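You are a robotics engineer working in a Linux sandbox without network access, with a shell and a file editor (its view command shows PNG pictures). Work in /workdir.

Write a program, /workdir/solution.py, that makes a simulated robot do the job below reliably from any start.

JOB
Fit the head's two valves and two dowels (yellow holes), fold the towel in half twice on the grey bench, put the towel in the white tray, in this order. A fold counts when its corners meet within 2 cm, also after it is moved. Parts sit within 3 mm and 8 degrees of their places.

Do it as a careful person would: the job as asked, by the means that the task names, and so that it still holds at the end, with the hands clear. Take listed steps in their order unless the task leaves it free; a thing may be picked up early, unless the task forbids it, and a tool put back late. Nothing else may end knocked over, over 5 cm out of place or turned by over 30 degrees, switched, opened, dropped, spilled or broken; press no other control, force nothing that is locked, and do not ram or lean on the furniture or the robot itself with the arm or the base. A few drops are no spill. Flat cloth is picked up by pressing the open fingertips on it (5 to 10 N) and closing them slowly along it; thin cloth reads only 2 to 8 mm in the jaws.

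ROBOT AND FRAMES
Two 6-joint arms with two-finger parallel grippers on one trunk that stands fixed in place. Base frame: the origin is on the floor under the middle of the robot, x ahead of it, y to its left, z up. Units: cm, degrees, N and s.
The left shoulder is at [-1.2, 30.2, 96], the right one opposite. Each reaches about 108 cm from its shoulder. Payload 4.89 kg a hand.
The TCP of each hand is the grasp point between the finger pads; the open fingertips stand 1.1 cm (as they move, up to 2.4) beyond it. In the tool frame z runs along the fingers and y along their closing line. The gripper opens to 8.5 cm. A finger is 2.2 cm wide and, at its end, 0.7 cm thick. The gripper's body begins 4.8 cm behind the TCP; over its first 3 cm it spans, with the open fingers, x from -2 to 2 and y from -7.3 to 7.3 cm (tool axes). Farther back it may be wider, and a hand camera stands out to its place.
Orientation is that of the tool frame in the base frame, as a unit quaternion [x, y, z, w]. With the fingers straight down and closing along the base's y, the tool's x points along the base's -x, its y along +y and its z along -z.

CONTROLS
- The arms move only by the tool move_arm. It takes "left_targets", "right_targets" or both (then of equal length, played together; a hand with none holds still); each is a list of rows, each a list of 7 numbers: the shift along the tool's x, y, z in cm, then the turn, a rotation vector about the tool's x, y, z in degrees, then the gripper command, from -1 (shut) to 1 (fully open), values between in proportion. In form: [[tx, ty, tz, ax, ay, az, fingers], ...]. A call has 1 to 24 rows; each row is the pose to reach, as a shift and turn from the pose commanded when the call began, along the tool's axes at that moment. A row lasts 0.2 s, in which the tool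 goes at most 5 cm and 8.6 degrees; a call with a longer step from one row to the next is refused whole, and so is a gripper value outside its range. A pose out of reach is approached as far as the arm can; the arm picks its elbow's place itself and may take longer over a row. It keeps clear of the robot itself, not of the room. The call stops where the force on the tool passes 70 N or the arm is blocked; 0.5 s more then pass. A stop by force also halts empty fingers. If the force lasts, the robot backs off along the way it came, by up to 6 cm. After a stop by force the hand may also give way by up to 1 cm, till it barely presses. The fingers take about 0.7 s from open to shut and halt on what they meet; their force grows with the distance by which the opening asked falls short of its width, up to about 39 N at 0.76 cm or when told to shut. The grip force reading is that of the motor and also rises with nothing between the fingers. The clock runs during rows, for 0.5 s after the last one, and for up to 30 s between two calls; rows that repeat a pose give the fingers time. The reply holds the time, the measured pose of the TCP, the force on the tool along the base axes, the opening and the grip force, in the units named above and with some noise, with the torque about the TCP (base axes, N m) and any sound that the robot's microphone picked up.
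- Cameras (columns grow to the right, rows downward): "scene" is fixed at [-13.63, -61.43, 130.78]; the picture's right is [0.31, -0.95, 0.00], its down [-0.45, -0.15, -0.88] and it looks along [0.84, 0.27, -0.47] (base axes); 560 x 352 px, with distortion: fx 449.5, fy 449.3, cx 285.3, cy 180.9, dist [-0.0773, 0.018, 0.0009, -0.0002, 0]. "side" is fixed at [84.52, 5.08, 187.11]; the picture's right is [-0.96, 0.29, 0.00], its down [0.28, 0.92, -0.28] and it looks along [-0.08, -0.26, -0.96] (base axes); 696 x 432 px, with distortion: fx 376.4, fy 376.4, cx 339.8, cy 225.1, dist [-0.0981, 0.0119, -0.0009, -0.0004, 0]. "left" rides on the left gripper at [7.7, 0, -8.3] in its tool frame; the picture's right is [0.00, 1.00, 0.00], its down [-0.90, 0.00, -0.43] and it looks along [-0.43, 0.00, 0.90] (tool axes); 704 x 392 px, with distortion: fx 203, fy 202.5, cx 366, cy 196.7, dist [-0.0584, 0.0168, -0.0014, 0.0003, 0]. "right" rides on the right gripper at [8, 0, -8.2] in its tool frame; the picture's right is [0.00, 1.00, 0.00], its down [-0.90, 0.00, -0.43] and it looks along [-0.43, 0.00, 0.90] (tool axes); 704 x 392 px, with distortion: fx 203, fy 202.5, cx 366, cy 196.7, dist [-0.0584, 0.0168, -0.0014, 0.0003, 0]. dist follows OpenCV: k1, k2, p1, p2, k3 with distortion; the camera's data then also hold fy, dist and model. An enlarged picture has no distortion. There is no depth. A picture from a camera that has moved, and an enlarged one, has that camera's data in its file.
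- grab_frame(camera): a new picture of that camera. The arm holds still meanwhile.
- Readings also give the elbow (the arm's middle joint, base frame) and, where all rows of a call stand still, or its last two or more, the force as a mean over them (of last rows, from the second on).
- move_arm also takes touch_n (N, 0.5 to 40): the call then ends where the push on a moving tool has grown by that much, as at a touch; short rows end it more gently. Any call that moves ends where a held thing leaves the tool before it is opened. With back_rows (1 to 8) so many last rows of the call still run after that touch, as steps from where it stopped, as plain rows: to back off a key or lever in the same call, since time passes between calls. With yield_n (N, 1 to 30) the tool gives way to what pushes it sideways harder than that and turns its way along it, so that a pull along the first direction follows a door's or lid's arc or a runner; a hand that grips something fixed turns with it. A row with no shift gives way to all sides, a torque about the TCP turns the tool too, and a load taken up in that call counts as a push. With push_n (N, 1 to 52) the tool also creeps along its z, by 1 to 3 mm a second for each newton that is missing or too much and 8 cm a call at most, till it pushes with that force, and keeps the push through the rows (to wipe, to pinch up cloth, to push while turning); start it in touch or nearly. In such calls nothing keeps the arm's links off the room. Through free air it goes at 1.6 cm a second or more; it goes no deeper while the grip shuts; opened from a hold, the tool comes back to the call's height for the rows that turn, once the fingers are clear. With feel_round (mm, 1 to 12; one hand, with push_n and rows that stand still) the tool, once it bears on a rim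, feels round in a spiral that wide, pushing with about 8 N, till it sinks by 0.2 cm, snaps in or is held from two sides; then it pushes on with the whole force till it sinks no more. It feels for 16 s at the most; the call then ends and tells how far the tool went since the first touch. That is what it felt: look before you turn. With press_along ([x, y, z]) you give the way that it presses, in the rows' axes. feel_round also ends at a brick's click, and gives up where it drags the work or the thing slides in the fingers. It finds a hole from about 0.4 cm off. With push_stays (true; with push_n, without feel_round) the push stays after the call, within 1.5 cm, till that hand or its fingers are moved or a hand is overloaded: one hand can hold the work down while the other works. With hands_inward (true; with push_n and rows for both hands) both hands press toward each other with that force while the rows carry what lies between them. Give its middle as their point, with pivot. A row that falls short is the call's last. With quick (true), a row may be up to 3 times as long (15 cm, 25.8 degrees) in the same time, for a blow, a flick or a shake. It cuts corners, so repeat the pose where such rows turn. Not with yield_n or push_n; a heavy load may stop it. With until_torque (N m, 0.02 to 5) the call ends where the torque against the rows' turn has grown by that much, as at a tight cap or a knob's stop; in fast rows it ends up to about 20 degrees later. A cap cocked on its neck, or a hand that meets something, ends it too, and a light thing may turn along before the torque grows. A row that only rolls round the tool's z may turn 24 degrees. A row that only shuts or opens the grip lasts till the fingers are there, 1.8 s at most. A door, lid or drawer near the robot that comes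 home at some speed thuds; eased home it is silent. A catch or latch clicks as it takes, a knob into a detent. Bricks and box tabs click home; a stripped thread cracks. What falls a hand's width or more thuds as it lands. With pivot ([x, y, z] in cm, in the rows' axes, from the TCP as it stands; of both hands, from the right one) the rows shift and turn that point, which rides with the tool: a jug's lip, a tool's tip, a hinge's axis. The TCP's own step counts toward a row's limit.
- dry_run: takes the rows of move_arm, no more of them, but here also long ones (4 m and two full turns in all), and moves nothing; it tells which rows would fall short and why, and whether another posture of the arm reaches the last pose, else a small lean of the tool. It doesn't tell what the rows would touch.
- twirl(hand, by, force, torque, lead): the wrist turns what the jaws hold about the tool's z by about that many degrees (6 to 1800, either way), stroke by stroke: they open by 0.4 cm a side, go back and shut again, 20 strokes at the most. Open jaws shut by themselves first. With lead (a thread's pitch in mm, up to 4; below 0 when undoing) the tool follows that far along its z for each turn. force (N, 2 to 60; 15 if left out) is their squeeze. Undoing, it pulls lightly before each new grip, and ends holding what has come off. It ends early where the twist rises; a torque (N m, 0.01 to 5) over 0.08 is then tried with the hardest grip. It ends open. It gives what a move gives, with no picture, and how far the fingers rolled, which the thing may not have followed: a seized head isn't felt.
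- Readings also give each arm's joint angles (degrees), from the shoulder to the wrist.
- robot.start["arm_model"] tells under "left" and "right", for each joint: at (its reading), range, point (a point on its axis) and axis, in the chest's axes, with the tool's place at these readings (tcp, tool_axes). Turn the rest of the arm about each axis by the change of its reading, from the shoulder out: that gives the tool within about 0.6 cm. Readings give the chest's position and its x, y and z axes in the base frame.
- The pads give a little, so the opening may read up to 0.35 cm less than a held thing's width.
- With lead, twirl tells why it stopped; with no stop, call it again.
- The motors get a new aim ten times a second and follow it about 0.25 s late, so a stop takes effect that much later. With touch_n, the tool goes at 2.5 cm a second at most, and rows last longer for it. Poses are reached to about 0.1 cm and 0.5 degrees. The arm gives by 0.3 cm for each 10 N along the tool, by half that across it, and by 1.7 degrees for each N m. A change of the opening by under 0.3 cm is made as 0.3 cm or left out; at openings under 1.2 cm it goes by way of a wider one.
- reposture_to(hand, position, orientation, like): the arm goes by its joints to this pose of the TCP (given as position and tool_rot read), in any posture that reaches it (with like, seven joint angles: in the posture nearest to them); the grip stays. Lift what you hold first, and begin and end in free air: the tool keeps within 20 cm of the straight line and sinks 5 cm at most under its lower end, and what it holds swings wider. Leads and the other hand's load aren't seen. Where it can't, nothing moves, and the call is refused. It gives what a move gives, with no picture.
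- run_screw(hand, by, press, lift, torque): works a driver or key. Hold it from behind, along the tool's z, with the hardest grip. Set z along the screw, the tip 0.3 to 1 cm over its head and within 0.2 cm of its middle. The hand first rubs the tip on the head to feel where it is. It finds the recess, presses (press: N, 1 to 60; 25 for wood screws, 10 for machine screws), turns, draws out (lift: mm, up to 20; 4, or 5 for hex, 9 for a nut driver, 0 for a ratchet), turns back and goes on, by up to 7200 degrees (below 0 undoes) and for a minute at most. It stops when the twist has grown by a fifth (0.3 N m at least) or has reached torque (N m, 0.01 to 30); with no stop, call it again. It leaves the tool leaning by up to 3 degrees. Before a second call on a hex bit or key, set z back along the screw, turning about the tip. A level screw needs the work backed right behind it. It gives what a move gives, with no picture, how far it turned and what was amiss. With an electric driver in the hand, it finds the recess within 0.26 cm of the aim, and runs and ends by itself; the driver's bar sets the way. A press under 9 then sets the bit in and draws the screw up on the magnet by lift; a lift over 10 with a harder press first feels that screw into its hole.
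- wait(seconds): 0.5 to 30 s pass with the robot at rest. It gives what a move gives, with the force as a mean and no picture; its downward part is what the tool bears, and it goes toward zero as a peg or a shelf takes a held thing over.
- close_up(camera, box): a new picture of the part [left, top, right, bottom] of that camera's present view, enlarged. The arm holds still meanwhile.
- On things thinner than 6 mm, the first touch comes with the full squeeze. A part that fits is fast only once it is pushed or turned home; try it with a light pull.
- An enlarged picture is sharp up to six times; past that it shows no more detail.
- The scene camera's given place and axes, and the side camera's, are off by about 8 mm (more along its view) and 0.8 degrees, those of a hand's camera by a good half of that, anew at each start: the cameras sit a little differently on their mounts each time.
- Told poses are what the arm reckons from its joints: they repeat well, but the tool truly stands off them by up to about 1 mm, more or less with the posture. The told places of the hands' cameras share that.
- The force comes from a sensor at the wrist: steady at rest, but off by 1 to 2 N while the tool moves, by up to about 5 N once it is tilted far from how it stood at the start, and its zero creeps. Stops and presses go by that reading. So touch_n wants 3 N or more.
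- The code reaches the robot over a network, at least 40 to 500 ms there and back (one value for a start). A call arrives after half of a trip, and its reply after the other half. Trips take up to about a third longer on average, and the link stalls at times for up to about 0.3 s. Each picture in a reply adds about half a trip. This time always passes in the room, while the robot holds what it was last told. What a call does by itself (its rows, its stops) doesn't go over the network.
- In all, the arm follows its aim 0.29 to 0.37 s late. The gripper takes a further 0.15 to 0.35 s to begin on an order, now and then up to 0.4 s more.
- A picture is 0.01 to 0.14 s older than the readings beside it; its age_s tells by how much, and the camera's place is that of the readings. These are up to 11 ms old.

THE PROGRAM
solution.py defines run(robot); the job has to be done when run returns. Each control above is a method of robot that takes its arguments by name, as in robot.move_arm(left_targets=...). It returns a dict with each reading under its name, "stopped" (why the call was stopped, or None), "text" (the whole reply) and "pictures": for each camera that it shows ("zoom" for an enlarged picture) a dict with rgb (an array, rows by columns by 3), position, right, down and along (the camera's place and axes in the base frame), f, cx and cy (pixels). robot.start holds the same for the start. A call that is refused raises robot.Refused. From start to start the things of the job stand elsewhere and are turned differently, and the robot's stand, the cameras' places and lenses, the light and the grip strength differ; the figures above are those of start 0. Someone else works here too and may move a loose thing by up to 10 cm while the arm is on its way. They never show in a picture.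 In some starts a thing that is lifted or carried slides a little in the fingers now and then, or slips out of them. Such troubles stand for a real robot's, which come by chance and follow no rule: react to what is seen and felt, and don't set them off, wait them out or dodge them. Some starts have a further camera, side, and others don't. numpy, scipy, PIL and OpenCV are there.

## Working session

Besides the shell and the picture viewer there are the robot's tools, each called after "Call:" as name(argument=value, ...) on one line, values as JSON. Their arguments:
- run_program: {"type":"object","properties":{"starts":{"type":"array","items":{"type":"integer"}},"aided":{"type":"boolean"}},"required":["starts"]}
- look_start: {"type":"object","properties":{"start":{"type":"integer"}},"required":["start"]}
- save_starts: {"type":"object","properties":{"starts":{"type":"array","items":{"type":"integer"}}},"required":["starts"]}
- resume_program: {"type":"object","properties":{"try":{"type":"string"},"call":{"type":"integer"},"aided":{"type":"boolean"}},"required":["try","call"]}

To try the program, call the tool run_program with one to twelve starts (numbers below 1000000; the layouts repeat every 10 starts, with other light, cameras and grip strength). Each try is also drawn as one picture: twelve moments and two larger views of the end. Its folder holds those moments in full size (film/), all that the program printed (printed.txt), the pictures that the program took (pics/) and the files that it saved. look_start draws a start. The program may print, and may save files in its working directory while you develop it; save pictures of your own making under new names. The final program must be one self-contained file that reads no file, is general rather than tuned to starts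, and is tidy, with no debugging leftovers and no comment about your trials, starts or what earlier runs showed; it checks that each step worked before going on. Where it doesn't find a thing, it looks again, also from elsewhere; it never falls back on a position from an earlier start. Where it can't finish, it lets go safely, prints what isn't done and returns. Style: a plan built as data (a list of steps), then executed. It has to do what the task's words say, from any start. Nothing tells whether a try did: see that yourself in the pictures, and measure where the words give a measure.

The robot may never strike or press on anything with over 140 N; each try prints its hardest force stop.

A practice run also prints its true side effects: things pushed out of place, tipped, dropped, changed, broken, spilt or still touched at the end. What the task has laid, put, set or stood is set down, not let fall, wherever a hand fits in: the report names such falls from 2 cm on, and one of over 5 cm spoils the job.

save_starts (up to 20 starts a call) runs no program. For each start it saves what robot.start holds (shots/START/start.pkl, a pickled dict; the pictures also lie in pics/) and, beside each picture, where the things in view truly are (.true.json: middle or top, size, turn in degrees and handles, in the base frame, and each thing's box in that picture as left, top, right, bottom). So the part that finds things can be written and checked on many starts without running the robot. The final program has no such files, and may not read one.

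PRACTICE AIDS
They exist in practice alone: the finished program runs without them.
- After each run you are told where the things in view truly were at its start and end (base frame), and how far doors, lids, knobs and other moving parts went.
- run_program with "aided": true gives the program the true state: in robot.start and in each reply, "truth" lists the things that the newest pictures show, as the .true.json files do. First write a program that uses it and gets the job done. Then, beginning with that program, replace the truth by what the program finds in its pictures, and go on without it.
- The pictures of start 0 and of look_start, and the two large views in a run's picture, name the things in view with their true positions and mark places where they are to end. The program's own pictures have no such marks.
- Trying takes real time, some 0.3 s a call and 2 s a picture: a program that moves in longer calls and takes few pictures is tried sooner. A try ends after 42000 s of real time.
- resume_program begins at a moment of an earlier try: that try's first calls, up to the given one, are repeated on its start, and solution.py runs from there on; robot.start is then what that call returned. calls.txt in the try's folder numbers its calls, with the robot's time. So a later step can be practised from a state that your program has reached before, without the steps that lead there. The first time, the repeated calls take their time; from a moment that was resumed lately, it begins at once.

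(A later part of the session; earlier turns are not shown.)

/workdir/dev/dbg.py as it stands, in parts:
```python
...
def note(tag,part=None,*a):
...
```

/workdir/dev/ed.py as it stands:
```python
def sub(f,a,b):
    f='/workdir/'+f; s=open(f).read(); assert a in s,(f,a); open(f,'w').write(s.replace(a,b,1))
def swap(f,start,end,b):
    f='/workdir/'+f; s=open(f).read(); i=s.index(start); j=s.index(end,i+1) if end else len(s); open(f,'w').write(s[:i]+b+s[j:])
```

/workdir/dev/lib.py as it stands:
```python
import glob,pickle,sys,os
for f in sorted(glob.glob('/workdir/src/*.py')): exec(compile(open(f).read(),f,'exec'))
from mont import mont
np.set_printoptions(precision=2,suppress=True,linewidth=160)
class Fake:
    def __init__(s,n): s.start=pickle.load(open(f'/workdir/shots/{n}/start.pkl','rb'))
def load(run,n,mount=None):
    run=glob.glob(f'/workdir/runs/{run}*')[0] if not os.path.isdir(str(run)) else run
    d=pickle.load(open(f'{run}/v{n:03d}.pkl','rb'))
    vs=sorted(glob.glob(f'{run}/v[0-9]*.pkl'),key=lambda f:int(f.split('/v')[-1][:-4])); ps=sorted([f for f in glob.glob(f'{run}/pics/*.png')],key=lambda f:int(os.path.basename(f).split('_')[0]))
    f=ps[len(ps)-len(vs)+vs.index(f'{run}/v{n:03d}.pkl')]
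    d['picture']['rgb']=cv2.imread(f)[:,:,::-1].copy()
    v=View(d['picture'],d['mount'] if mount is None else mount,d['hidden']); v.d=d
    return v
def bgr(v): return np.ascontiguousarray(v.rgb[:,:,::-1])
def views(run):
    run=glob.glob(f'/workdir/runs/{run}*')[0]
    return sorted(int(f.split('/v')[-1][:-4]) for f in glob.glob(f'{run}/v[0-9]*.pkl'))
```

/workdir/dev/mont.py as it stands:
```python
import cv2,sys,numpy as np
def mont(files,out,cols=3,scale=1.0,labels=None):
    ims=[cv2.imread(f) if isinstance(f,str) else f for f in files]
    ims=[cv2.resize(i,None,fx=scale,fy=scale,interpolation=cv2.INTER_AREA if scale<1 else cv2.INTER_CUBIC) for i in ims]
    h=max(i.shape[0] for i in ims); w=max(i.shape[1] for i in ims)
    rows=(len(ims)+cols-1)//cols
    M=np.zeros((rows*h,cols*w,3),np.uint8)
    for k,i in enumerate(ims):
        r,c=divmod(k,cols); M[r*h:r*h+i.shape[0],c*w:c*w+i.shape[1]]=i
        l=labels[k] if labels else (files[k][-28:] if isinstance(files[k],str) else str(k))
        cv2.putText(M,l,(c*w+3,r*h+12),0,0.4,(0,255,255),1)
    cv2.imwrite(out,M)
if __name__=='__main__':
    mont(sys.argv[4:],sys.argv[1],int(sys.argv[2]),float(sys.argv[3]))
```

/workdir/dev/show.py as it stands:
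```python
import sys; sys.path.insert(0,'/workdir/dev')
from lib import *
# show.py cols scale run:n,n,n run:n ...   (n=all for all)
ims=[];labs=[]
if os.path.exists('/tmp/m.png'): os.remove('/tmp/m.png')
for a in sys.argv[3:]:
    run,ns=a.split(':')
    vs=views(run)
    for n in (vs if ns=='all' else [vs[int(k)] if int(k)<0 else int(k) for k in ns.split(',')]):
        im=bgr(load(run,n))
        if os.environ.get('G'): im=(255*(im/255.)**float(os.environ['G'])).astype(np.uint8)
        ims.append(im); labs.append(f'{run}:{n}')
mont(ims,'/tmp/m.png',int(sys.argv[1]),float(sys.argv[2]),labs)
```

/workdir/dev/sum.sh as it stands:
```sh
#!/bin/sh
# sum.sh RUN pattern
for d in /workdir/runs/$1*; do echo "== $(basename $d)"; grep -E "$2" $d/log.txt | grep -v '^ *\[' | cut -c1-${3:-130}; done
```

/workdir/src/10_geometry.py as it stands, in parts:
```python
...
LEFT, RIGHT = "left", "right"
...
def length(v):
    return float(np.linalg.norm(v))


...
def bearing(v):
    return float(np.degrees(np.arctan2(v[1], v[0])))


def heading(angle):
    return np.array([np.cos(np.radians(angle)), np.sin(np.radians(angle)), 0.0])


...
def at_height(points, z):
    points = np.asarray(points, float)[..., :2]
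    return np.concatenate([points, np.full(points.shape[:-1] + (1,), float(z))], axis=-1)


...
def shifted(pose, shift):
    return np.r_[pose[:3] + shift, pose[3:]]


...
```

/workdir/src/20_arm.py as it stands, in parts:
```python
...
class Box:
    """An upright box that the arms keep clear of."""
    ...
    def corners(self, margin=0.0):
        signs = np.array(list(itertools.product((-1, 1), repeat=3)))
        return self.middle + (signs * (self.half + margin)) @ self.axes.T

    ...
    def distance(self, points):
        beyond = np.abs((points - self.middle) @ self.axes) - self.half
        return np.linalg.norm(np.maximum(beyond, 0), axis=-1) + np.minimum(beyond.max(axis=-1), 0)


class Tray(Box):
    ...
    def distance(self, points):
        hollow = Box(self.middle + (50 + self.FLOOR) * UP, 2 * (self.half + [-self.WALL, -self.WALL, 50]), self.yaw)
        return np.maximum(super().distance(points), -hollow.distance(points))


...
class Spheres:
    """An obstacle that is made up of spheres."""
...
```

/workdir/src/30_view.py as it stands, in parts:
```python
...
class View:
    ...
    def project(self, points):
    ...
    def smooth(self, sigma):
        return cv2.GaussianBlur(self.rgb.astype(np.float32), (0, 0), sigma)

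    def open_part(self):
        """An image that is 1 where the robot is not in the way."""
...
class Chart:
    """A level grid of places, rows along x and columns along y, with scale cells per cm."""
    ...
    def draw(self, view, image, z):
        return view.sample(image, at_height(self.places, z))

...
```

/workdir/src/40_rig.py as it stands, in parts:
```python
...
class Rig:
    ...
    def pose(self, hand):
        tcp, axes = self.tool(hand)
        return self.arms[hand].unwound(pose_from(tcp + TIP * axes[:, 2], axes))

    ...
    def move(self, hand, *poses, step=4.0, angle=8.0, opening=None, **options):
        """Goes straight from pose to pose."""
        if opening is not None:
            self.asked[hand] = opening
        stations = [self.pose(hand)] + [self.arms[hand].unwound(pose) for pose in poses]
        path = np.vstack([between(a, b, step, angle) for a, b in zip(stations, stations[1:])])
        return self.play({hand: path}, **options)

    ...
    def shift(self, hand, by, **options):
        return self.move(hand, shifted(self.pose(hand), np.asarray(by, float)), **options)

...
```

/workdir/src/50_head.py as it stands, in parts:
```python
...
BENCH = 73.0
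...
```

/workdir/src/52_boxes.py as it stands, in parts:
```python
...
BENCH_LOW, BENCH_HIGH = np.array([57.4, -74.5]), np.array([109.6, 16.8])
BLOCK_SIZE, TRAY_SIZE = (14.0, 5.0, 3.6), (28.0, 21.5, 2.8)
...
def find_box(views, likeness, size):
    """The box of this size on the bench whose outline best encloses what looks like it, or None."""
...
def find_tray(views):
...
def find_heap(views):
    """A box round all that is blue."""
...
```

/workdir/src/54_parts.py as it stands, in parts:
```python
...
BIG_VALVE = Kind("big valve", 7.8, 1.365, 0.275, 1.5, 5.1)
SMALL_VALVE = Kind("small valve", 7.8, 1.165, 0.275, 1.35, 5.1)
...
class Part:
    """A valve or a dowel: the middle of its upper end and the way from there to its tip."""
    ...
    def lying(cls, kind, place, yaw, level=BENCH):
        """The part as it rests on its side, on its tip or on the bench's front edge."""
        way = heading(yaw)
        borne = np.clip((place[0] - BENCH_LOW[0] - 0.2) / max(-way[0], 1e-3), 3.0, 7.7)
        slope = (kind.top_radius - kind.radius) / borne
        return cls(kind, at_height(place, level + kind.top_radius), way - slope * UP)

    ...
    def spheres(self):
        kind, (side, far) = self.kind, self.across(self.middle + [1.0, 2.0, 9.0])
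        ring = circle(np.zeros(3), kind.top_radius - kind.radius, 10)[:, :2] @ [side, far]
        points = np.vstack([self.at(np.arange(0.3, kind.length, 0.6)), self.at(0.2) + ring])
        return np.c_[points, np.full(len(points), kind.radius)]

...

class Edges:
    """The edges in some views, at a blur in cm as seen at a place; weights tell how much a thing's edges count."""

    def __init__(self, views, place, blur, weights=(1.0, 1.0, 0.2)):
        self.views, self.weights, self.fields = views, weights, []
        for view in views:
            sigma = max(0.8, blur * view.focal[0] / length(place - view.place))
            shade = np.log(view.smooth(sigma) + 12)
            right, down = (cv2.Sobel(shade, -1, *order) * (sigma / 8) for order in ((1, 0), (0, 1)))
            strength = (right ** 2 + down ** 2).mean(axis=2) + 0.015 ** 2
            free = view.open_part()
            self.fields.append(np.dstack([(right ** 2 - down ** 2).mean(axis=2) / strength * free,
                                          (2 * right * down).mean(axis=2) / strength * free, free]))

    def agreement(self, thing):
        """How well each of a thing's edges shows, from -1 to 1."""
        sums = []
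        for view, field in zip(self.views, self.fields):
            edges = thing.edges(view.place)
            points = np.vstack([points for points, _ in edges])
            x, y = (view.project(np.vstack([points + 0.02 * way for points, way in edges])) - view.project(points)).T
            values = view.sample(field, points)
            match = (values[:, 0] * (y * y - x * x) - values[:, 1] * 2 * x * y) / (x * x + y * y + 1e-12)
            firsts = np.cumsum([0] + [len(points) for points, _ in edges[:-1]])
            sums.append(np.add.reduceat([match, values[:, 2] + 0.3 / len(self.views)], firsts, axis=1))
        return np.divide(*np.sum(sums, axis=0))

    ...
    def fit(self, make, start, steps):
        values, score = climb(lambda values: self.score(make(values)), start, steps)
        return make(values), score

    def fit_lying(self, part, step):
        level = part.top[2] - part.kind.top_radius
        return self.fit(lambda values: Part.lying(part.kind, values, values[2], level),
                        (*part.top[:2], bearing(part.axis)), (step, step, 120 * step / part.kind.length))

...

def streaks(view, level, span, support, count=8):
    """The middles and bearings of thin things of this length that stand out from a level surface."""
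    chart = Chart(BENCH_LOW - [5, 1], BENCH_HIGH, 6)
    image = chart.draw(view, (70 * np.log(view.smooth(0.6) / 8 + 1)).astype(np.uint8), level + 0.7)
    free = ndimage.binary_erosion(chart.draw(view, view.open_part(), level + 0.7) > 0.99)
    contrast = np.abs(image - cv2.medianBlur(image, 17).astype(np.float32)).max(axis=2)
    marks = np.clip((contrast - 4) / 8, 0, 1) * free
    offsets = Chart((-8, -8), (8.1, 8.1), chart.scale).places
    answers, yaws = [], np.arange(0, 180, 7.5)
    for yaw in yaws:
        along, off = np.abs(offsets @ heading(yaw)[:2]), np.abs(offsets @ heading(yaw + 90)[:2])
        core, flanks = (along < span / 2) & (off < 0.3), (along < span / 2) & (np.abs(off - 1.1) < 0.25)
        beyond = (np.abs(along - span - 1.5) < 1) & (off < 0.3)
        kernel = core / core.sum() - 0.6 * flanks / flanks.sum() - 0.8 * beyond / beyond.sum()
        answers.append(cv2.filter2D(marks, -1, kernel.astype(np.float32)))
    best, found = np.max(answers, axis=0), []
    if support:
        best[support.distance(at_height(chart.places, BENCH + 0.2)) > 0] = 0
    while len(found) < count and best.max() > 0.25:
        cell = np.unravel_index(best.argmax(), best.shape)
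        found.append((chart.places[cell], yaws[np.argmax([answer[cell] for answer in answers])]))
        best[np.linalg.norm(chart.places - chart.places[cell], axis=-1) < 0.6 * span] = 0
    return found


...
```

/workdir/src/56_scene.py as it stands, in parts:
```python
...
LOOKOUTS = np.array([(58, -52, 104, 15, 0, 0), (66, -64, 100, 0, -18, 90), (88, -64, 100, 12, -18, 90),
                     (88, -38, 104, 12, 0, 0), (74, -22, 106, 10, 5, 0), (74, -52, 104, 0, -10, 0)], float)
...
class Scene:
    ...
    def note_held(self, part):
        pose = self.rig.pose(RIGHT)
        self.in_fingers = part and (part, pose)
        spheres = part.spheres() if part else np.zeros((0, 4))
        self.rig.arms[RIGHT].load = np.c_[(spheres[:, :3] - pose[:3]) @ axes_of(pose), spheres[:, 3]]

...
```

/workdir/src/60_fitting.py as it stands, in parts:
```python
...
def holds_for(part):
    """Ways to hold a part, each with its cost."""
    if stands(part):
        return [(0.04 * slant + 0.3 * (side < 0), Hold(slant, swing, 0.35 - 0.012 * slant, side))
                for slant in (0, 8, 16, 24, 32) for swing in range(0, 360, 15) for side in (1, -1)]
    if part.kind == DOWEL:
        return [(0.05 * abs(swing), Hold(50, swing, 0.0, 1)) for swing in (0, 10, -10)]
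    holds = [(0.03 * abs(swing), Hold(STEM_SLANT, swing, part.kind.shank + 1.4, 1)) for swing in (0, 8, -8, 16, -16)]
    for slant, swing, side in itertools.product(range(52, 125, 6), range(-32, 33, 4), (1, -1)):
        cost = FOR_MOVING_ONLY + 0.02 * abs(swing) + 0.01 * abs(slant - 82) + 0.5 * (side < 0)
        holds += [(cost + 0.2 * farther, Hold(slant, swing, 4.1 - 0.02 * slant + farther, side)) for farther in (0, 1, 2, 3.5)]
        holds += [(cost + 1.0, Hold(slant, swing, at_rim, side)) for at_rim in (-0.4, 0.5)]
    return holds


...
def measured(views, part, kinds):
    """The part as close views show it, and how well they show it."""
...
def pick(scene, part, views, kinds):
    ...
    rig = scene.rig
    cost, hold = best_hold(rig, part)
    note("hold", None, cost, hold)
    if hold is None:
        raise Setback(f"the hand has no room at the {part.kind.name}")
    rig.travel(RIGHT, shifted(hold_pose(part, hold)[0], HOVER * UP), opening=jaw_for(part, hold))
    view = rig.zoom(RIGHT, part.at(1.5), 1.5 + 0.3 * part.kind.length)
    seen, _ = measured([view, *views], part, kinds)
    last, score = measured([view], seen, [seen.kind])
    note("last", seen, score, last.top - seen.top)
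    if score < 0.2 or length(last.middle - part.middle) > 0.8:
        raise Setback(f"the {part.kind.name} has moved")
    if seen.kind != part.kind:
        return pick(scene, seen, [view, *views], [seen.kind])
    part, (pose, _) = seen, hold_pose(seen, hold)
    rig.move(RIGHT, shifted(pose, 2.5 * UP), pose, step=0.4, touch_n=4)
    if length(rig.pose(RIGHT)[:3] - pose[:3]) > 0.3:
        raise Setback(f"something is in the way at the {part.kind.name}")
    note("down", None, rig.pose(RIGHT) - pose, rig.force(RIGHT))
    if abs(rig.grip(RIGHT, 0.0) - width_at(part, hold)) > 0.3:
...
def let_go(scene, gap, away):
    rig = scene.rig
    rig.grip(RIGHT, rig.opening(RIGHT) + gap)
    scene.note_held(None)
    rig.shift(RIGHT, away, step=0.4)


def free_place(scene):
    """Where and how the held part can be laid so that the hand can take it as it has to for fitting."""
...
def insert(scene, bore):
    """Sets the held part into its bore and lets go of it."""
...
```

Call:
run_program(starts=[31,32,33,36,38,39], aided=true)

```text
start 31: the program ran to its end; ended at 399 s after 222 calls; force stops 0; side effects: none; picture: runs/027_start31/film.png
truly, at the start (base frame, cm): scraped cylinder head middle [69.0, -43.2, 78.0], turned 30.0 degrees; big lapped valve middle [77.9, -66.5, 73.8], turned 117.0 degrees; small lapped valve middle [64.7, -70.2, 73.7], turned 1.0 degrees; dowel sleeve middle [63.5, -61.9, 77.6], turned -124.0 degrees; dowel sleeve middle [61.6, -64.7, 77.6], turned -124.0 degrees; towel middle [80.6, -11.6, 74.8], its own corners [[75.5, -13.7, 73.1], [86.4, -21.8, 76.5], [88.4, -14.0, 73.1], [75.3, 2.6, 73.1]], 31% lying open; grey bench top [83.5, -28.8, 73.0], turned -90.0 degrees; white tray top [96.6, -51.7, 73.4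], turned -88.0 degrees; valve block middle [66.5, -66.1, 75.2], turned -124.0 degrees
truly, at the end (base frame, cm): scraped cylinder head middle [68.2, -44.1, 78.0], turned 31.0 degrees; big lapped valve middle [68.7, -43.8, 77.8], turned 170.0 degrees; small lapped valve middle [70.1, -46.5, 77.7], turned -89.0 degrees; dowel sleeve middle [65.1, -43.3, 83.4], turned -14.0 degrees; dowel sleeve middle [73.5, -47.0, 83.2], turned -152.0 degrees; towel middle [80.6, -11.6, 74.8], its own corners [[75.5, -13.7, 73.1], [86.4, -21.8, 76.5], [88.4, -14.0, 73.1], [75.3, 2.6, 73.1]], 31% lying open; grey bench top [83.5, -28.8, 73.0], turned -90.0 degrees; white tray top [96.6, -51.7, 73.4], turned -88.0 degrees; valve block middle [66.5, -66.0, 75.2], turned -124.0 degrees; white tray middle [96.6, -51.7, 74.4], turned -88.0 degrees

start 32: the program ran to its end; ended at 439 s after 253 calls; force stops 0; side effects: none; picture: runs/027_start32/film.png
truly, at the start (base frame, cm): scraped cylinder head middle [67.6, -44.4, 78.0], turned 116.0 degrees; big lapped valve middle [80.9, -67.0, 73.8], turned -42.0 degrees; small lapped valve middle [57.9, -70.1, 73.4], turned 103.0 degrees; dowel sleeve middle [69.0, -61.5, 77.6], turned -89.0 degrees; dowel sleeve middle [69.1, -64.9, 77.6], turned -89.0 degrees; towel middle [80.0, -12.6, 75.0], its own corners [[78.7, -17.0, 73.1], [86.2, -21.5, 74.8], [89.7, -5.8, 73.1], [68.3, 0.0, 73.1]], 33% lying open; grey bench top [83.4, -28.8, 73.0], turned -90.0 degrees; white tray top [95.7, -53.8, 73.4], turned -90.0 degrees
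truly, at the end (base frame, cm): scraped cylinder head middle [67.6, -44.4, 78.0], turned 117.0 degrees; big lapped valve middle [67.4, -44.0, 77.8], turned -65.0 degrees; small lapped valve middle [70.2, -42.8, 77.8], turned 108.0 degrees; dowel sleeve middle [70.9, -39.4, 83.2], turned -131.0 degrees; dowel sleeve middle [66.6, -47.5, 83.2], turned 170.0 degrees; towel middle [80.0, -12.6, 75.0], its own corners [[78.7, -17.0, 73.1], [86.2, -21.5, 74.8], [89.7, -5.8, 73.1], [68.3, 0.0, 73.1]], 33% lying open; grey bench top [83.4, -28.8, 73.0], turned -90.0 degrees; white tray top [95.7, -53.8, 73.4], turned -90.0 degrees; valve block middle [73.8, -63.1, 75.2], turned -89.0 degrees; white tray middle [95.7, -53.8, 74.4], turned -90.0 degrees

start 33: the program ran to its end; ended at 246 s after 138 calls; force stops 0; side effects: none; picture: runs/027_start33/film.png
truly, at the start (base frame, cm): scraped cylinder head middle [72.7, -37.9, 78.0], turned -70.0 degrees; big lapped valve middle [72.6, -72.2, 73.8], turned -55.0 degrees; small lapped valve middle [71.4, -58.5, 73.7], turned 133.0 degrees; dowel sleeve middle [61.5, -53.4, 77.6], turned -90.0 degrees; dowel sleeve middle [61.5, -56.8, 77.6], turned -90.0 degrees; towel middle [77.8, -14.3, 74.7], its own corners [[75.9, -19.8, 73.1], [87.4, -20.1, 76.1], [87.9, -2.1, 73.5], [63.0, -10.3, 73.1]], 34% lying open; grey bench top [83.4, -28.8, 73.0], turned -90.0 degrees; white tray top [95.7, -53.8, 73.4], turned -90.0 degrees; valve block middle [66.3, -55.1, 75.2], turned -90.0 degrees
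truly, at the end (base frame, cm): scraped cylinder head middle [72.7, -37.9, 78.0], turned -70.0 degrees; big lapped valve middle [72.6, -72.2, 73.8], turned -55.0 degrees; small lapped valve middle [70.0, -39.3, 77.8], turned 38.0 degrees; dowel sleeve middle [61.5, -53.4, 77.6], turned -90.0 degrees; dowel sleeve middle [61.5, -56.8, 77.6], turned -90.0 degrees; towel middle [77.8, -14.3, 74.7], its own corners [[75.9, -19.8, 73.1], [87.4, -20.1, 76.1], [87.9, -2.1, 73.5], [63.0, -10.3, 73.1]], 34% lying open; grey bench top [83.4, -28.8, 73.0], turned -90.0 degrees; white tray top [95.7, -53.8, 73.4], turned -90.0 degrees; valve block middle [66.3, -55.1, 75.2], turned -90.0 degrees; white tray middle [95.7, -53.8, 74.4], turned -90.0 degrees

start 36: the program ran to its end; ended at 392 s after 217 calls; force stops 0; side effects: none; picture: runs/027_start36/film.png
truly, at the start (base frame, cm): scraped cylinder head middle [70.4, -42.0, 78.0], turned -14.0 degrees; big lapped valve middle [76.3, -59.1, 73.8], turned -70.0 degrees; small lapped valve middle [62.7, -59.8, 73.7], turned 86.0 degrees; dowel sleeve middle [68.7, -65.1, 77.6], turned -93.0 degrees; dowel sleeve middle [68.5, -68.5, 77.6], turned -93.0 degrees; towel middle [76.1, -12.8, 74.9], its own corners [[75.7, -16.2, 73.1], [83.9, -20.7, 75.8], [84.2, -5.9, 73.1], [63.2, -5.2, 73.1]], 29% lying open; grey bench top [83.4, -28.8, 73.0], turned -90.0 degrees; white tray top [94.6, -52.8, 73.4], turned -91.0 degrees; valve block middle [73.4, -67.1, 75.2], turned -93.0 degrees
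truly, at the end (base frame, cm): scraped cylinder head middle [70.5, -41.7, 78.0], turned -14.0 degrees; big lapped valve middle [71.0, -41.8, 77.8], turned 129.0 degrees; small lapped valve middle [70.1, -44.8, 77.7], turned -14.0 degrees; dowel sleeve middle [72.2, -47.4, 83.2], turned -162.0 degrees; dowel sleeve middle [68.9, -38.9, 83.2], turned -101.0 degrees; towel middle [76.1, -12.8, 74.9], its own corners [[75.7, -16.2, 73.1], [83.9, -20.7, 75.8], [84.2, -5.9, 73.1], [63.2, -5.2, 73.1]], 29% lying open; grey bench top [83.4, -28.8, 73.0], turned -90.0 degrees; white tray top [94.6, -52.8, 73.4], turned -91.0 degrees; white tray middle [94.6, -52.8, 74.4], turned -91.0 degrees; valve block middle [73.4, -67.1, 75.2], turned -93.0 degrees

start 38: the program ran to its end; ended at 331 s after 163 calls; force stops 0; side effects: none; picture: runs/027_start38/film.png
truly, at the start (base frame, cm): scraped cylinder head middle [71.2, -43.4, 78.0], turned -162.0 degrees; big lapped valve middle [63.7, -71.4, 73.8], turned 120.0 degrees; small lapped valve middle [57.3, -61.9, 73.3], turned 70.0 degrees; dowel sleeve middle [71.7, -60.0, 77.6], turned -95.0 degrees; dowel sleeve middle [71.4, -63.4, 77.6], turned -95.0 degrees; towel middle [72.9, -8.4, 74.8], its own corners [[71.3, -12.4, 73.1], [81.4, -16.8, 75.7], [85.6, -1.4, 73.1], [61.6, 1.9, 73.1]], 33% lying open; grey bench top [83.4, -28.8, 73.0], turned -90.0 degrees; white tray top [96.8, -51.6, 73.4], turned -92.0 degrees
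truly, at the end (base frame, cm): scraped cylinder head middle [70.9, -43.3, 78.0], turned -161.0 degrees; big lapped valve middle [66.5, -73.2, 73.8], turned 120.0 degrees; small lapped valve middle [69.6, -40.6, 77.7], turned 145.0 degrees; dowel sleeve middle [71.7, -60.0, 77.6], turned -95.0 degrees; dowel sleeve middle [71.4, -63.4, 77.6], turned -95.0 degrees; towel middle [72.9, -8.4, 74.8], its own corners [[71.3, -12.4, 73.1], [81.4, -16.8, 75.7], [85.6, -1.4, 73.1], [61.6, 1.9, 73.1]], 33% lying open; grey bench top [83.4, -28.8, 73.0], turned -90.0 degrees; white tray top [96.8, -51.6, 73.4], turned -92.0 degrees; white tray middle [96.8, -51.6, 74.4], turned -92.0 degrees; valve block middle [76.3, -62.2, 75.2], turned -95.0 degrees

start 39: the program ran to its end; ended at 497 s after 230 calls; force stops 0; side effects: none; picture: runs/027_start39/film.png
truly, at the start (base frame, cm): scraped cylinder head middle [68.0, -43.0, 78.0], turned 64.0 degrees; big lapped valve middle [67.8, -70.5, 73.8], turned -82.0 degrees; small lapped valve middle [78.0, -64.7, 73.7], turned 173.0 degrees; dowel sleeve middle [64.4, -61.2, 77.6], turned -82.0 degrees; dowel sleeve middle [64.8, -64.6, 77.6], turned -82.0 degrees; towel middle [79.3, -6.9, 74.7], its own corners [[78.3, -9.4, 73.1], [84.6, -16.0, 75.9], [92.5, -3.9, 73.1], [70.6, 5.3, 73.1]], 31% lying open; grey bench top [83.4, -28.8, 73.0], turned -90.0 degrees; white tray top [96.1, -48.6, 73.4], turned -89.0 degrees; valve block middle [69.3, -62.3, 75.2], turned -82.0 degrees
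truly, at the end (base frame, cm): scraped cylinder head middle [68.0, -42.8, 78.0], turned 63.0 degrees; big lapped valve middle [68.3, -42.4, 77.7], turned -52.0 degrees; small lapped valve middle [70.9, -43.9, 77.7], turned 60.0 degrees; dowel sleeve middle [65.0, -43.9, 83.2], turned 169.0 degrees; dowel sleeve middle [74.0, -42.5, 83.2], turned 96.0 degrees; towel middle [79.3, -6.9, 74.7], its own corners [[78.3, -9.4, 73.1], [84.6, -16.0, 75.9], [92.5, -3.9, 73.1], [70.6, 5.3, 73.1]], 31% lying open; grey bench top [83.4, -28.8, 73.0], turned -90.0 degrees; white tray top [96.1, -48.6, 73.4], turned -89.0 degrees; valve block middle [69.3, -62.3, 75.2], turned -82.0 degrees; white tray middle [96.1, -48.6, 74.4], turned -89.0 degrees
```

```bash
cd /workdir; dev/sum.sh 027 "SETBACK|END|SLID|calib"; grep -h '^ *\[' runs/027*/log.txt | grep -v "first touch" | cut -c1-150 | head
```

```text
== 027_start31
15 19s calibrated 12 [66.07, -42.32, 74.32, -46.17, -0.16, 0.54, 0.47, 0.4, 0.01, -0.06] [0.13, 0.38]
222 398s END big valve < big l [0.14, 0.04, 0.03] tilt 0 0 >
222 398s END small valve < small [0.13, 0.05, 0.13] tilt 0 0 >
222 398s END dowel < dowel [0.05, 0.06, 0.08] tilt 0 0 >
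222 398s END dowel < dowel [0.16, 0.05, -0.12] tilt 1 0 >
== 027_start32
15 20s calibrated 12 [66.64, -47.46, 70.96, -39.47, -0.17, 0.47, -0.43, -0.08, 0.02, 0.2] [0.06, 0.16]
101 196s SETBACK the big valve is not in the fingers
253 438s END small valve < small [0.01, 0.04, 0.03] tilt 0 0 >
253 438s END big valve < big l [0.03, 0.06, 0.03] tilt 0 0 >
253 438s END dowel < dowel [0.04, -0.08, 0.08] tilt 0 0 >
253 438s END dowel < dowel [0.05, 0.02, 0.08] tilt 1 0 >
== 027_start33
15 20s calibrated 12 [68.87, -42.54, 74.02, -35.06, 0.14, 0.42, 0.07, 0.23, 0.33, 0.15] [0.11, 0.31]
97 173s SETBACK the big valve has moved
117 208s SETBACK the big valve has moved
137 244s SETBACK the big valve has moved
== 027_start36
15 20s calibrated 12 [68.75, -39.26, 72.05, -47.73, 0.37, -0.09, -0.24, -0.02, -0.31, 0.37] [0.09, 0.32]
217 391s END small valve < small [0.08, 0.09, 0.13] tilt 0 0 >
217 391s END big valve < big l [0.07, -0.02, 0.03] tilt 0 0 >
217 391s END dowel < dowel [0.01, 0.01, 0.08] tilt 0 0 >
217 391s END dowel < dowel [-0.03, -0.04, 0.08] tilt 0 0 >
== 027_start38
15 23s calibrated 12 [66.74, -39.41, 74.03, -44.82, -0.05, -0.08, 0.01, -0.01, 0.12, -0.48] [0.11, 0.47]
105 212s SETBACK the right hand did not arrive (stopped in row 11 (right hand): the held thing left the tool; the commanded pose i
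136 274s SETBACK the hand has no room at the big valve
162 328s SETBACK the hand has no room at the big valve
== 027_start39
15 24s calibrated 12 [64.92, -43.93, 73.9, -42.55, -0.29, 0.03, -0.25, 0.16, 0.08, 0.35] [0.08, 0.22]
230 496s END small valve < small [-0.04, 0.06, 0.13] tilt 0 0 >
230 496s END big valve < big l [-0.06, 0.07, 0.13] tilt 0 0 >
230 496s END dowel < dowel [-0.08, 0.04, 0.08] tilt 1 0 >
230 496s END dowel < dowel [-0.06, 0.07, 0.08] tilt 0 0 >
   [65] stopped in row 7 (right hand): the held thing left the tool; the commanded pose is now the measured one {}
   [101] stopped in row 7 (right hand): the held thing left the tool; the commanded pose is now the measured one {}
   [105] stopped in row 11 (right hand): the held thing left the tool; the commanded pose is now the measured one {}
```

```bash
cd /workdir && awk '$1>=90&&$1<=101' runs/027_start32/log.txt | cut -c1-160;  awk '$1>=90&&$1<=97' runs/027_start33/log.txt | cut -c1-160; awk '$1>=90&&$1<=137' runs/027_start38/log.txt | cut -c1-160; grep -l '\[65\] stopped in row 7' runs/027*/log.txt; grep -B3 -A2 '\[65\] stopped in row 7' -h runs/027*/log.txt | cut -c1-150; dev/sum.sh 027_start3[19] " touch \[|felt" 90;  G=0.6 python3 dev/show.py 4 0.7 027_start33:93,95,97 027_start38:-1
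```

```text
91 167s guess big valve < big l [-0.01, -0.18, 0.02] tilt 82 82 > 0.53
91 167s guess big valve < small [39.22, 56.95, -3.98] tilt 0 82 > 0.41
91 167s guess big valve < big l [24.66, -7.14, 0.02] tilt 82 82 > 0.34
91 167s guess big valve < dowel [-7.66, -9.46, -3.82] tilt 0 81 > 0.33
95 179s close big valve < big l [0.04, -0.07, 0.02] tilt 82 82 > 0.62
95 179s hold 16.45 Hold(slant=100, swing=-12, depth=-0.4, side=-1)
98 189s last big valve < big l [0.05, -0.07, 0.02] tilt 82 82 > 0.35 [-0.45, -0.54, 0.0]
99 192s down [0.06, -0.0, -0.02, 0.09, 0.32, 0.15] [-0.1, -1.4, 0.2]
101 196s SETBACK the big valve is not in the fingers
91 158s guess big valve < big l [-0.18, -0.13, 0.02] tilt 82 82 > 0.48
91 158s guess big valve < big l [31.59, 4.03, 0.02] tilt 82 82 > 0.32
91 158s guess big valve < big l [33.64, -2.52, 0.02] tilt 82 82 > 0.31
91 158s guess big valve < small [2.96, 55.81, -3.98] tilt 0 82 > 0.26
95 170s close big valve < big l [-0.04, -0.09, 0.02] tilt 82 82 > 0.7
95 170s hold 11.48 Hold(slant=106, swing=-28, depth=1.9799999999999995, side=1)
97 173s last big valve < big l [-0.04, -0.09, 0.02] tilt 82 82 > 0.11 [0.21, 0.15, 0.0]
97 173s SETBACK the big valve has moved
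93 178s guess big valve < big l [-0.06, -0.13, 0.02] tilt 82 82 > 0.58
93 178s guess big valve < small [39.77, 54.76, -3.88] tilt 0 82 > 0.45
93 178s guess big valve < dowel [15.82, -1.91, -3.78] tilt 0 82 > 0.42
93 178s guess big valve < small [3.29, 56.8, -3.88] tilt 0 82 > 0.35
97 191s close big valve < big l [0.02, -0.04, 0.02] tilt 82 82 > 0.64
97 191s hold 1.59 Hold(slant=55, swing=16, depth=2.9, side=1)
100 201s last big valve < big l [0.02, -0.09, 0.02] tilt 82 82 > 0.38 [-0.05, -0.07, 0.0]
101 205s down [-0.01, -0.02, 0.03, 0.01, -0.0, -0.24] [-0.4, -0.4, -0.8]
104 209s in hand big valve < big l [0.01, -0.09, -0.07] tilt 82 82 > 0.61 0.59 [-0.03, 0.06, -0.08, 0.01] [0.0, 0.62, 0.6]
105 212s SETBACK the right hand did not arrive (stopped in row 11 (right hand): the held thing left the tool; the commanded pose is now the measured one)
106 214s STEP fit_valve
119 235s guess big valve < dowel [15.78, -2.13, -3.78] tilt 0 82 > 0.36
119 235s guess big valve < small [2.83, 56.76, -3.88] tilt 0 82 > 0.36
119 235s guess big valve < small [39.04, 56.23, -3.88] tilt 0 82 > 0.34
119 235s guess big valve < dowel [32.96, -2.81, -3.78] tilt 0 82 > 0.33
123 248s close big valve < dowel [15.7, -1.68, -3.78] tilt 0 82 > 0.3
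127 256s close big valve < small [3.42, 55.96, -3.88] tilt 0 82 > 0.14
131 263s close big valve < small [39.38, 55.81, -3.88] tilt 0 82 > 0.2
136 274s close big valve < dowel [34.02, -2.74, -3.78] tilt 0 82 > 0.38
136 274s hold inf None
136 274s SETBACK the hand has no room at the big valve
137 276s STEP fit_valve
runs/027_start32/log.txt
62 112s felt [0.0, 0.04, -0.03, 0.24, 0.02, 0.09] [-3.4, -2.4, 6.3]
   [63] stopped in row 8 (right hand): it sank and bears again, or is held from two sides; the commanded pose is now t {'the right tool went since the
63 125s felt [-0.02, 0.04, -1.7, -0.97, -0.32, 0.55] [-2.4, -2.2, 1.8]
   [65] stopped in row 7 (right hand): the held thing left the tool; the commanded pose is now the measured one {}
69 132s seat small valve < small [0.04, 0.03, 0.03] tilt 0 0 > [-0.06, 0.66, 0.42] [8.551725387573242, 151.309814453125, 7.061639785766602]
72 142s press touch -0.08 [0.2, -1.1, 1.4]
== 027_start31
46 80s touch [0.01, -0.01, -0.0, 0.02, 0.06, 0.29] [-0.9, -1.5, 1.0]
47 83s felt [-0.01, -0.09, 0.02, 0.12, 0.56, 0.11] [-0.4, -2.0, 6.0]
48 100s felt [0.12, -0.11, -1.79, -3.21, -0.7, -1.05] [-0.2, -2.5, 0.4]
114 222s touch [-0.03, 0.0, -1.31, 0.03, 0.03, -0.1] [-2.5, -0.5, -1.4]
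159 288s touch [0.04, 0.02, -0.04, -0.08, -0.06, -0.12] [-0.6, 0.2, -0.1]
160 290s felt [0.04, -0.03, -0.3, 0.2, -0.22, -0.12] [-1.7, 1.2, 15.9]
205 357s touch [0.02, 0.01, -0.08, 0.11, -0.19, -0.0] [-0.3, -0.2, 0.7]
206 360s felt [0.08, -0.01, -0.12, 0.52, -0.23, -0.0] [-2.0, 0.8, 15.7]
207 376s felt [0.02, -0.17, -0.9, 0.48, 0.25, -1.06] [6.5, 4.3, 7.0]
== 027_start39
47 96s touch [0.04, -0.01, 0.04, -0.15, -0.22, -0.36] [2.4, -1.1, 1.2]
48 99s felt [-0.05, 0.02, 0.03, 0.11, -0.54, -0.56] [2.3, -1.6, 6.9]
49 116s felt [0.01, -0.23, -0.14, 0.11, -0.7, -1.14] [4.2, 0.9, 6.0]
52 121s touch [-0.06, 0.1, -0.13, 0.15, 0.13, 0.05] [2.3, -1.0, 1.6]
53 123s felt [-0.06, 0.14, -0.13, 0.41, -0.19, -0.15] [2.1, -1.3, 7.3]
54 140s felt [-0.36, 0.12, -0.27, 0.08, -0.95, -0.89] [2.8, -2.0, 7.4]
57 146s touch [-0.08, -0.11, -0.28, 0.05, -0.57, -0.15] [2.1, -1.3, 1.1]
58 148s felt [-0.11, -0.1, -0.28, 0.31, -0.9, -0.36] [2.2, -1.8, 6.2]
59 158s felt [0.26, -0.22, -2.01, -0.22, 0.8, -0.4] [3.0, -0.8, 2.4]
119 279s touch [-0.0, -0.04, -1.36, 0.11, -0.28, 0.36] [-0.2, 0.1, 0.2]
165 362s touch [-0.06, 0.04, -0.01, -0.21, -0.17, 0.0] [0.2, -0.3, 0.3]
166 365s felt [0.15, -0.08, -0.14, -0.16, -0.33, 0.15] [-0.5, -2.0, 16.6]
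167 382s felt [0.12, -0.12, -0.53, 1.1, -0.7, -1.39] [4.2, -4.4, 7.3]
213 466s touch [0.01, 0.01, -0.13, -0.03, -0.06, 0.0] [0.4, -0.4, 0.8]
214 469s felt [0.02, -0.01, -0.34, 0.26, -0.28, 0.0] [-0.7, 0.3, 15.8]
```

View /tmp/m.png

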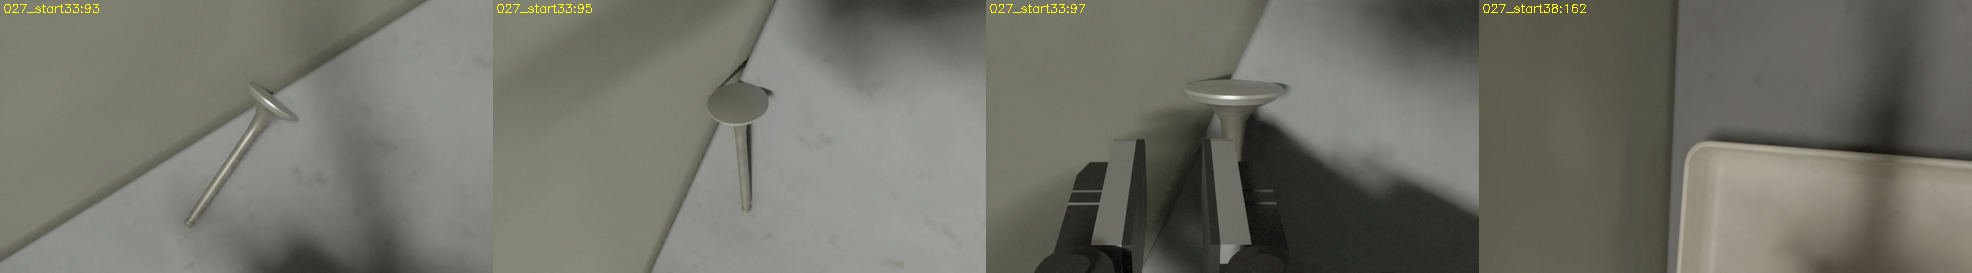

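```bash
cd /workdir && cat > /tmp/a.py <<'EOF'
import sys; sys.path.insert(0,'/workdir/dev')
from lib import *
run='027_start38'; ns=[n for n in views(run) if 106<n<119]; print(ns)
vs=[load(run,n) for n in ns]; ims=[]
for v in vs:
    print([(m.round(1).tolist(),float(y)) for m,y in streaks(v,BENCH,5,None) if length(m-[66.5,-73])<6])
    u=v.project([66.5,-73.2,73.8]).astype(int)
    if 0<u[0]<704 and 0<u[1]<390: ims.append(cv2.copyMakeBorder(bgr(v),80,80,80,80,0)[u[1]:u[1]+160,u[0]:u[0]+160])
mont(ims,'/tmp/m.png',6,2,['']*20)
e=Edges(vs,np.array([83,-28,73.]),0.1)
for yaw in (0,180):
    p,s=max((e.fit_lying(Part.lying(BIG_VALVE,np.array([66.5,-73.2,0])-3.9*heading(yaw+a),yaw+a),0.2) for a in (-30,-15,0,15,30)),key=lambda f:f[1]); print(p.top,bearing(p.axis),s)
EOF
python3 /tmp/a.py
```

```text
[108, 110, 112, 114, 116, 118]
[]
[]
[]
[]
[]
[]
[ 62.74 -72.6   74.36] -1.2237631330492882 0.2204907924578585
[ 70.08 -71.7   74.36] -155.60955256834657 0.5036311569035375
```

View /tmp/m.png

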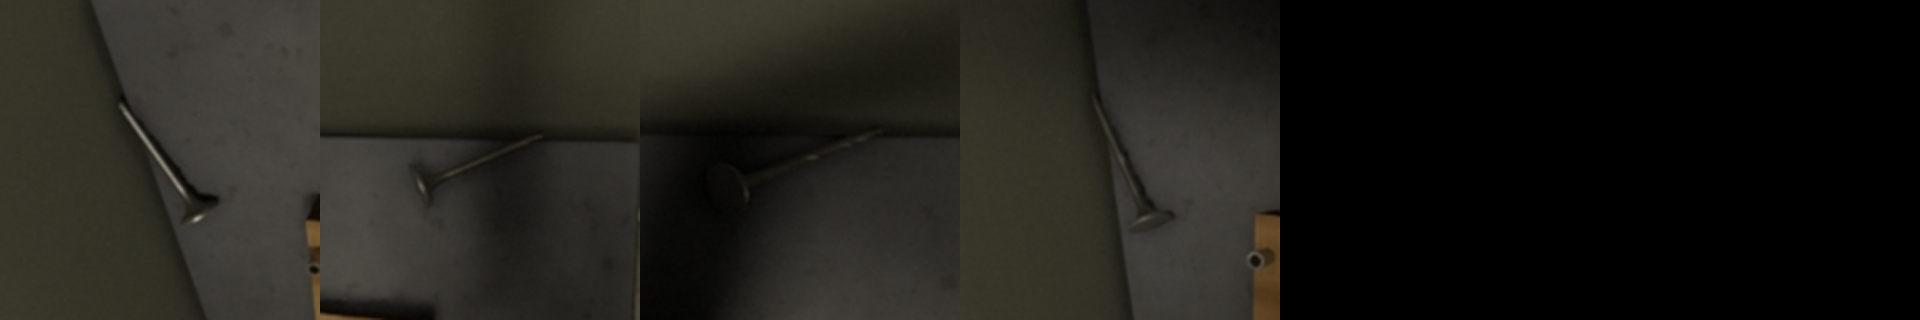

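```bash
cd /workdir/dev && python3 - <<'EOF'
from ed import *
swap('src/54_parts.py','def streaks',None,'''def shanks(views, kind, level, support, count=24):
    """The middles and bearings of pairs of edges on a level surface that look like the shank of this kind."""
    chart = Chart(BENCH_LOW - [6, 2], BENCH_HIGH, 8)
    field = np.zeros(3)
    for view in views:
        shade = chart.draw(view, np.log(view.smooth(0.6) + 12), level + 0.6)
        free = ndimage.binary_erosion(chart.draw(view, view.open_part(), level + 0.6) > 0.99, iterations=2)
        field = field + edge_field(cv2.GaussianBlur(shade, (0, 0), 0.6), 1.0, free)
    field = field[..., :2] / (field[..., 2:] + 0.7)
    offsets, span = Chart((-9, -9), (9.1, 9.1), chart.scale).places, 0.85 * (kind.length - kind.shank)
    answers, yaws = [], np.arange(0, 180, 4.0)
    for yaw in yaws:
        match = (field @ heading(2 * yaw)[:2] * 1.0).astype(np.float32)
        along, off = np.abs(offsets @ heading(yaw)[:2]), offsets @ heading(yaw + 90)[:2]
        course = (along < span / 2) - 0.6 * (np.abs(along - span / 2 - 2.5 - span / 4) < span / 4)
        lines = [np.exp(-((off - side * 0.9 * kind.radius) / 0.12) ** 2) * course for side in (-1, 1)]
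        answers.append(np.minimum(*(cv2.filter2D(match, -1, line / line.clip(0).sum(), borderType=cv2.BORDER_CONSTANT)
                                    for line in lines)))
    best, found = np.max(answers, axis=0), []
    if support:
        best[support.distance(at_height(chart.places, BENCH + 0.2)) > 0] = 0
    while len(found) < count and best.max() > 0.1:
        cell = np.unravel_index(best.argmax(), best.shape)
        found.append((chart.places[cell], yaws[np.argmax([answer[cell] for answer in answers])]))
        best[np.linalg.norm(chart.places - chart.places[cell], axis=-1) < 0.6 * span] = 0
    return found


def find_lying(views, kind, level, support=None):
    """The parts like this kind that may lie on a level surface, with their scores, best first."""
    found = []
    edges = Edges(views, at_height((BENCH_LOW + BENCH_HIGH) / 2, level), 0.1)
    for middle, yaw in shanks(views, kind, level, support):
        guesses = [Part.lying(kind, middle - share * kind.length * heading(way)[:2], way, level)
                   for way in (yaw, yaw + 180) for share in np.arange(0.3, 0.9, 0.03)]
        part, score = edges.fit_lying(max(guesses, key=edges.score), 0.2)
        if np.all((BENCH_LOW + 0.3 < part.top[:2]) & (part.top[:2] < BENCH_HIGH - 0.3)):
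            found.append((part, score))
    distinct = []
    for part, score in sorted(found, key=lambda fit: -fit[1]):
        if all(Spheres(other.spheres()).distance(part.spheres()[:, :3]).min() > 0.1 for other, _ in distinct):
            distinct.append((part, score))
    return distinct


''')
sub('src/54_parts.py','match = (field @ heading(2 * yaw)[:2] * 1.0).astype(np.float32)','match = (field @ heading(-2 * yaw)[:2]).astype(np.float32)')
swap('src/54_parts.py','            shade = np.log(view.smooth(sigma) + 12)','    def agreement','''            self.fields.append(edge_field(np.log(view.smooth(sigma) + 12), sigma, view.open_part()))

''')
sub('src/54_parts.py','''class Edges:''','''def edge_field(shade, sigma, free):
    """For each pixel the cosine and sine of twice its gradient's angle, faded where it is weak, and whether it counts."""
    right, down = (cv2.Sobel(shade, -1, *order) * (sigma / 8) for order in ((1, 0), (0, 1)))
    weight = free / ((right ** 2 + down ** 2).mean(axis=2) + 0.015 ** 2)
    return np.dstack([(right ** 2 - down ** 2).mean(axis=2) * weight, (2 * right * down).mean(axis=2) * weight, free])


class Edges:''')
sub('src/60_fitting.py','''    last, score = measured([view], seen, [seen.kind])
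    note("last", seen, score, last.top - seen.top)
    if score < 0.2 or length(last.middle - part.middle) > 0.8:
''','''    shown = Edges([view], seen.middle, 0.07).agreement(seen)[:2].max()
    note("last", seen, shown)
    if shown < 0.25:
''')
sub('src/60_fitting.py','range(-32, 33, 4)','range(-40, 41, 4)')
sub('src/60_fitting.py','''    scene.note_held(None)
    rig.shift(RIGHT, away, step=0.4)
''','''    scene.note_held(None)
    clear = shifted(rig.pose(RIGHT), away)
    if rig.move(RIGHT, clear, step=0.4):
        rig.move(RIGHT, clear, step=0.4)
''')
EOF
cat > /tmp/a.py <<'EOF'
import sys,time; sys.path.insert(0,'/workdir/dev')
from lib import *
for run in sorted(glob.glob('/workdir/runs/02[57]_*')):
    run=os.path.basename(run); ns=views(run)
    ps=[pickle.load(open(f'/workdir/runs/{run}/v{n:03d}.pkl','rb'))['poses']['right'] for n in ns]
    for i,p in enumerate(ps):
        if length(p-LOOKOUTS[1])>2 or (ns[i]>30 and (run,ns[i])!=('027_start38',110)): continue
        vs=[load(run,n) for n in ns[i-1:i+5]]; T={}
        for v in vs: T.update({t['name']:t for t in v.d['truth']})
        t=T['scraped cylinder head']
        for v in vs: v.hidden=list(v.hidden)+[Box(t['centre'],(17,18,10),t['yaw']).corners()]
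        bs=find_box(vs,woodness,BLOCK_SIZE),find_heap(vs),find_tray(vs)
        for v in vs: v.hidden+=[b.corners(0.1) for b in bs]
        t0=time.time(); out=[]
        for p,sc in find_lying(vs,SMALL_VALVE,BENCH)[:4]:
            out+=['%.2f(%.1f)'%(sc,min(length(p.middle-T[k]['centre']) for k in T if 'lapped' in k))]
        print(run[-2:],ns[i],*out,round(time.time()-t0,1))
EOF
python3 /tmp/a.py
```

```text
20 17 0.59(0.0) 0.50(0.2) 0.33(43.0) 0.24(19.0) 4.6
21 17 0.52(0.3) 0.51(0.1) 0.28(85.0) 0.23(8.0) 4.6
22 17 0.65(0.1) 0.45(0.3) 0.29(19.0) 0.29(4.4) 4.7
23 17 0.60(0.0) 0.47(0.2) 0.32(14.0) 0.28(31.7) 4.6
24 17 0.65(0.0) 0.53(23.3) 0.43(0.5) 0.22(47.2) 4.4
26 17 0.61(0.1) 0.55(0.2) 0.25(26.5) 0.21(7.9) 4.4
27 17 0.56(0.0) 0.49(0.2) 0.38(7.8) 0.34(23.8) 4.5
28 17 0.67(0.1) 0.56(0.2) 0.39(24.2) 0.34(41.0) 4.5
29 17 0.61(0.1) 0.47(0.3) 0.35(4.5) 0.33(28.9) 4.6
31 19 0.49(0.2) 0.45(0.1) 0.35(27.0) 0.23(12.9) 4.7
32 19 0.58(0.1) 0.48(0.2) 0.29(4.5) 0.27(23.5) 4.5
33 19 0.62(0.0) 0.45(0.2) 0.33(13.9) 0.32(13.4) 4.6
36 19 0.66(0.1) 0.59(0.1) 0.30(24.9) 0.25(8.1) 4.5
38 19 0.66(0.2) 0.54(0.1) 0.32(41.1) 0.31(36.4) 4.5
38 110 0.47(0.2) 0.41(39.8) 0.32(38.5) 0.29(30.1) 4.6
39 19 0.60(0.1) 0.49(0.1) 0.33(27.5) 0.30(4.4) 4.7
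```

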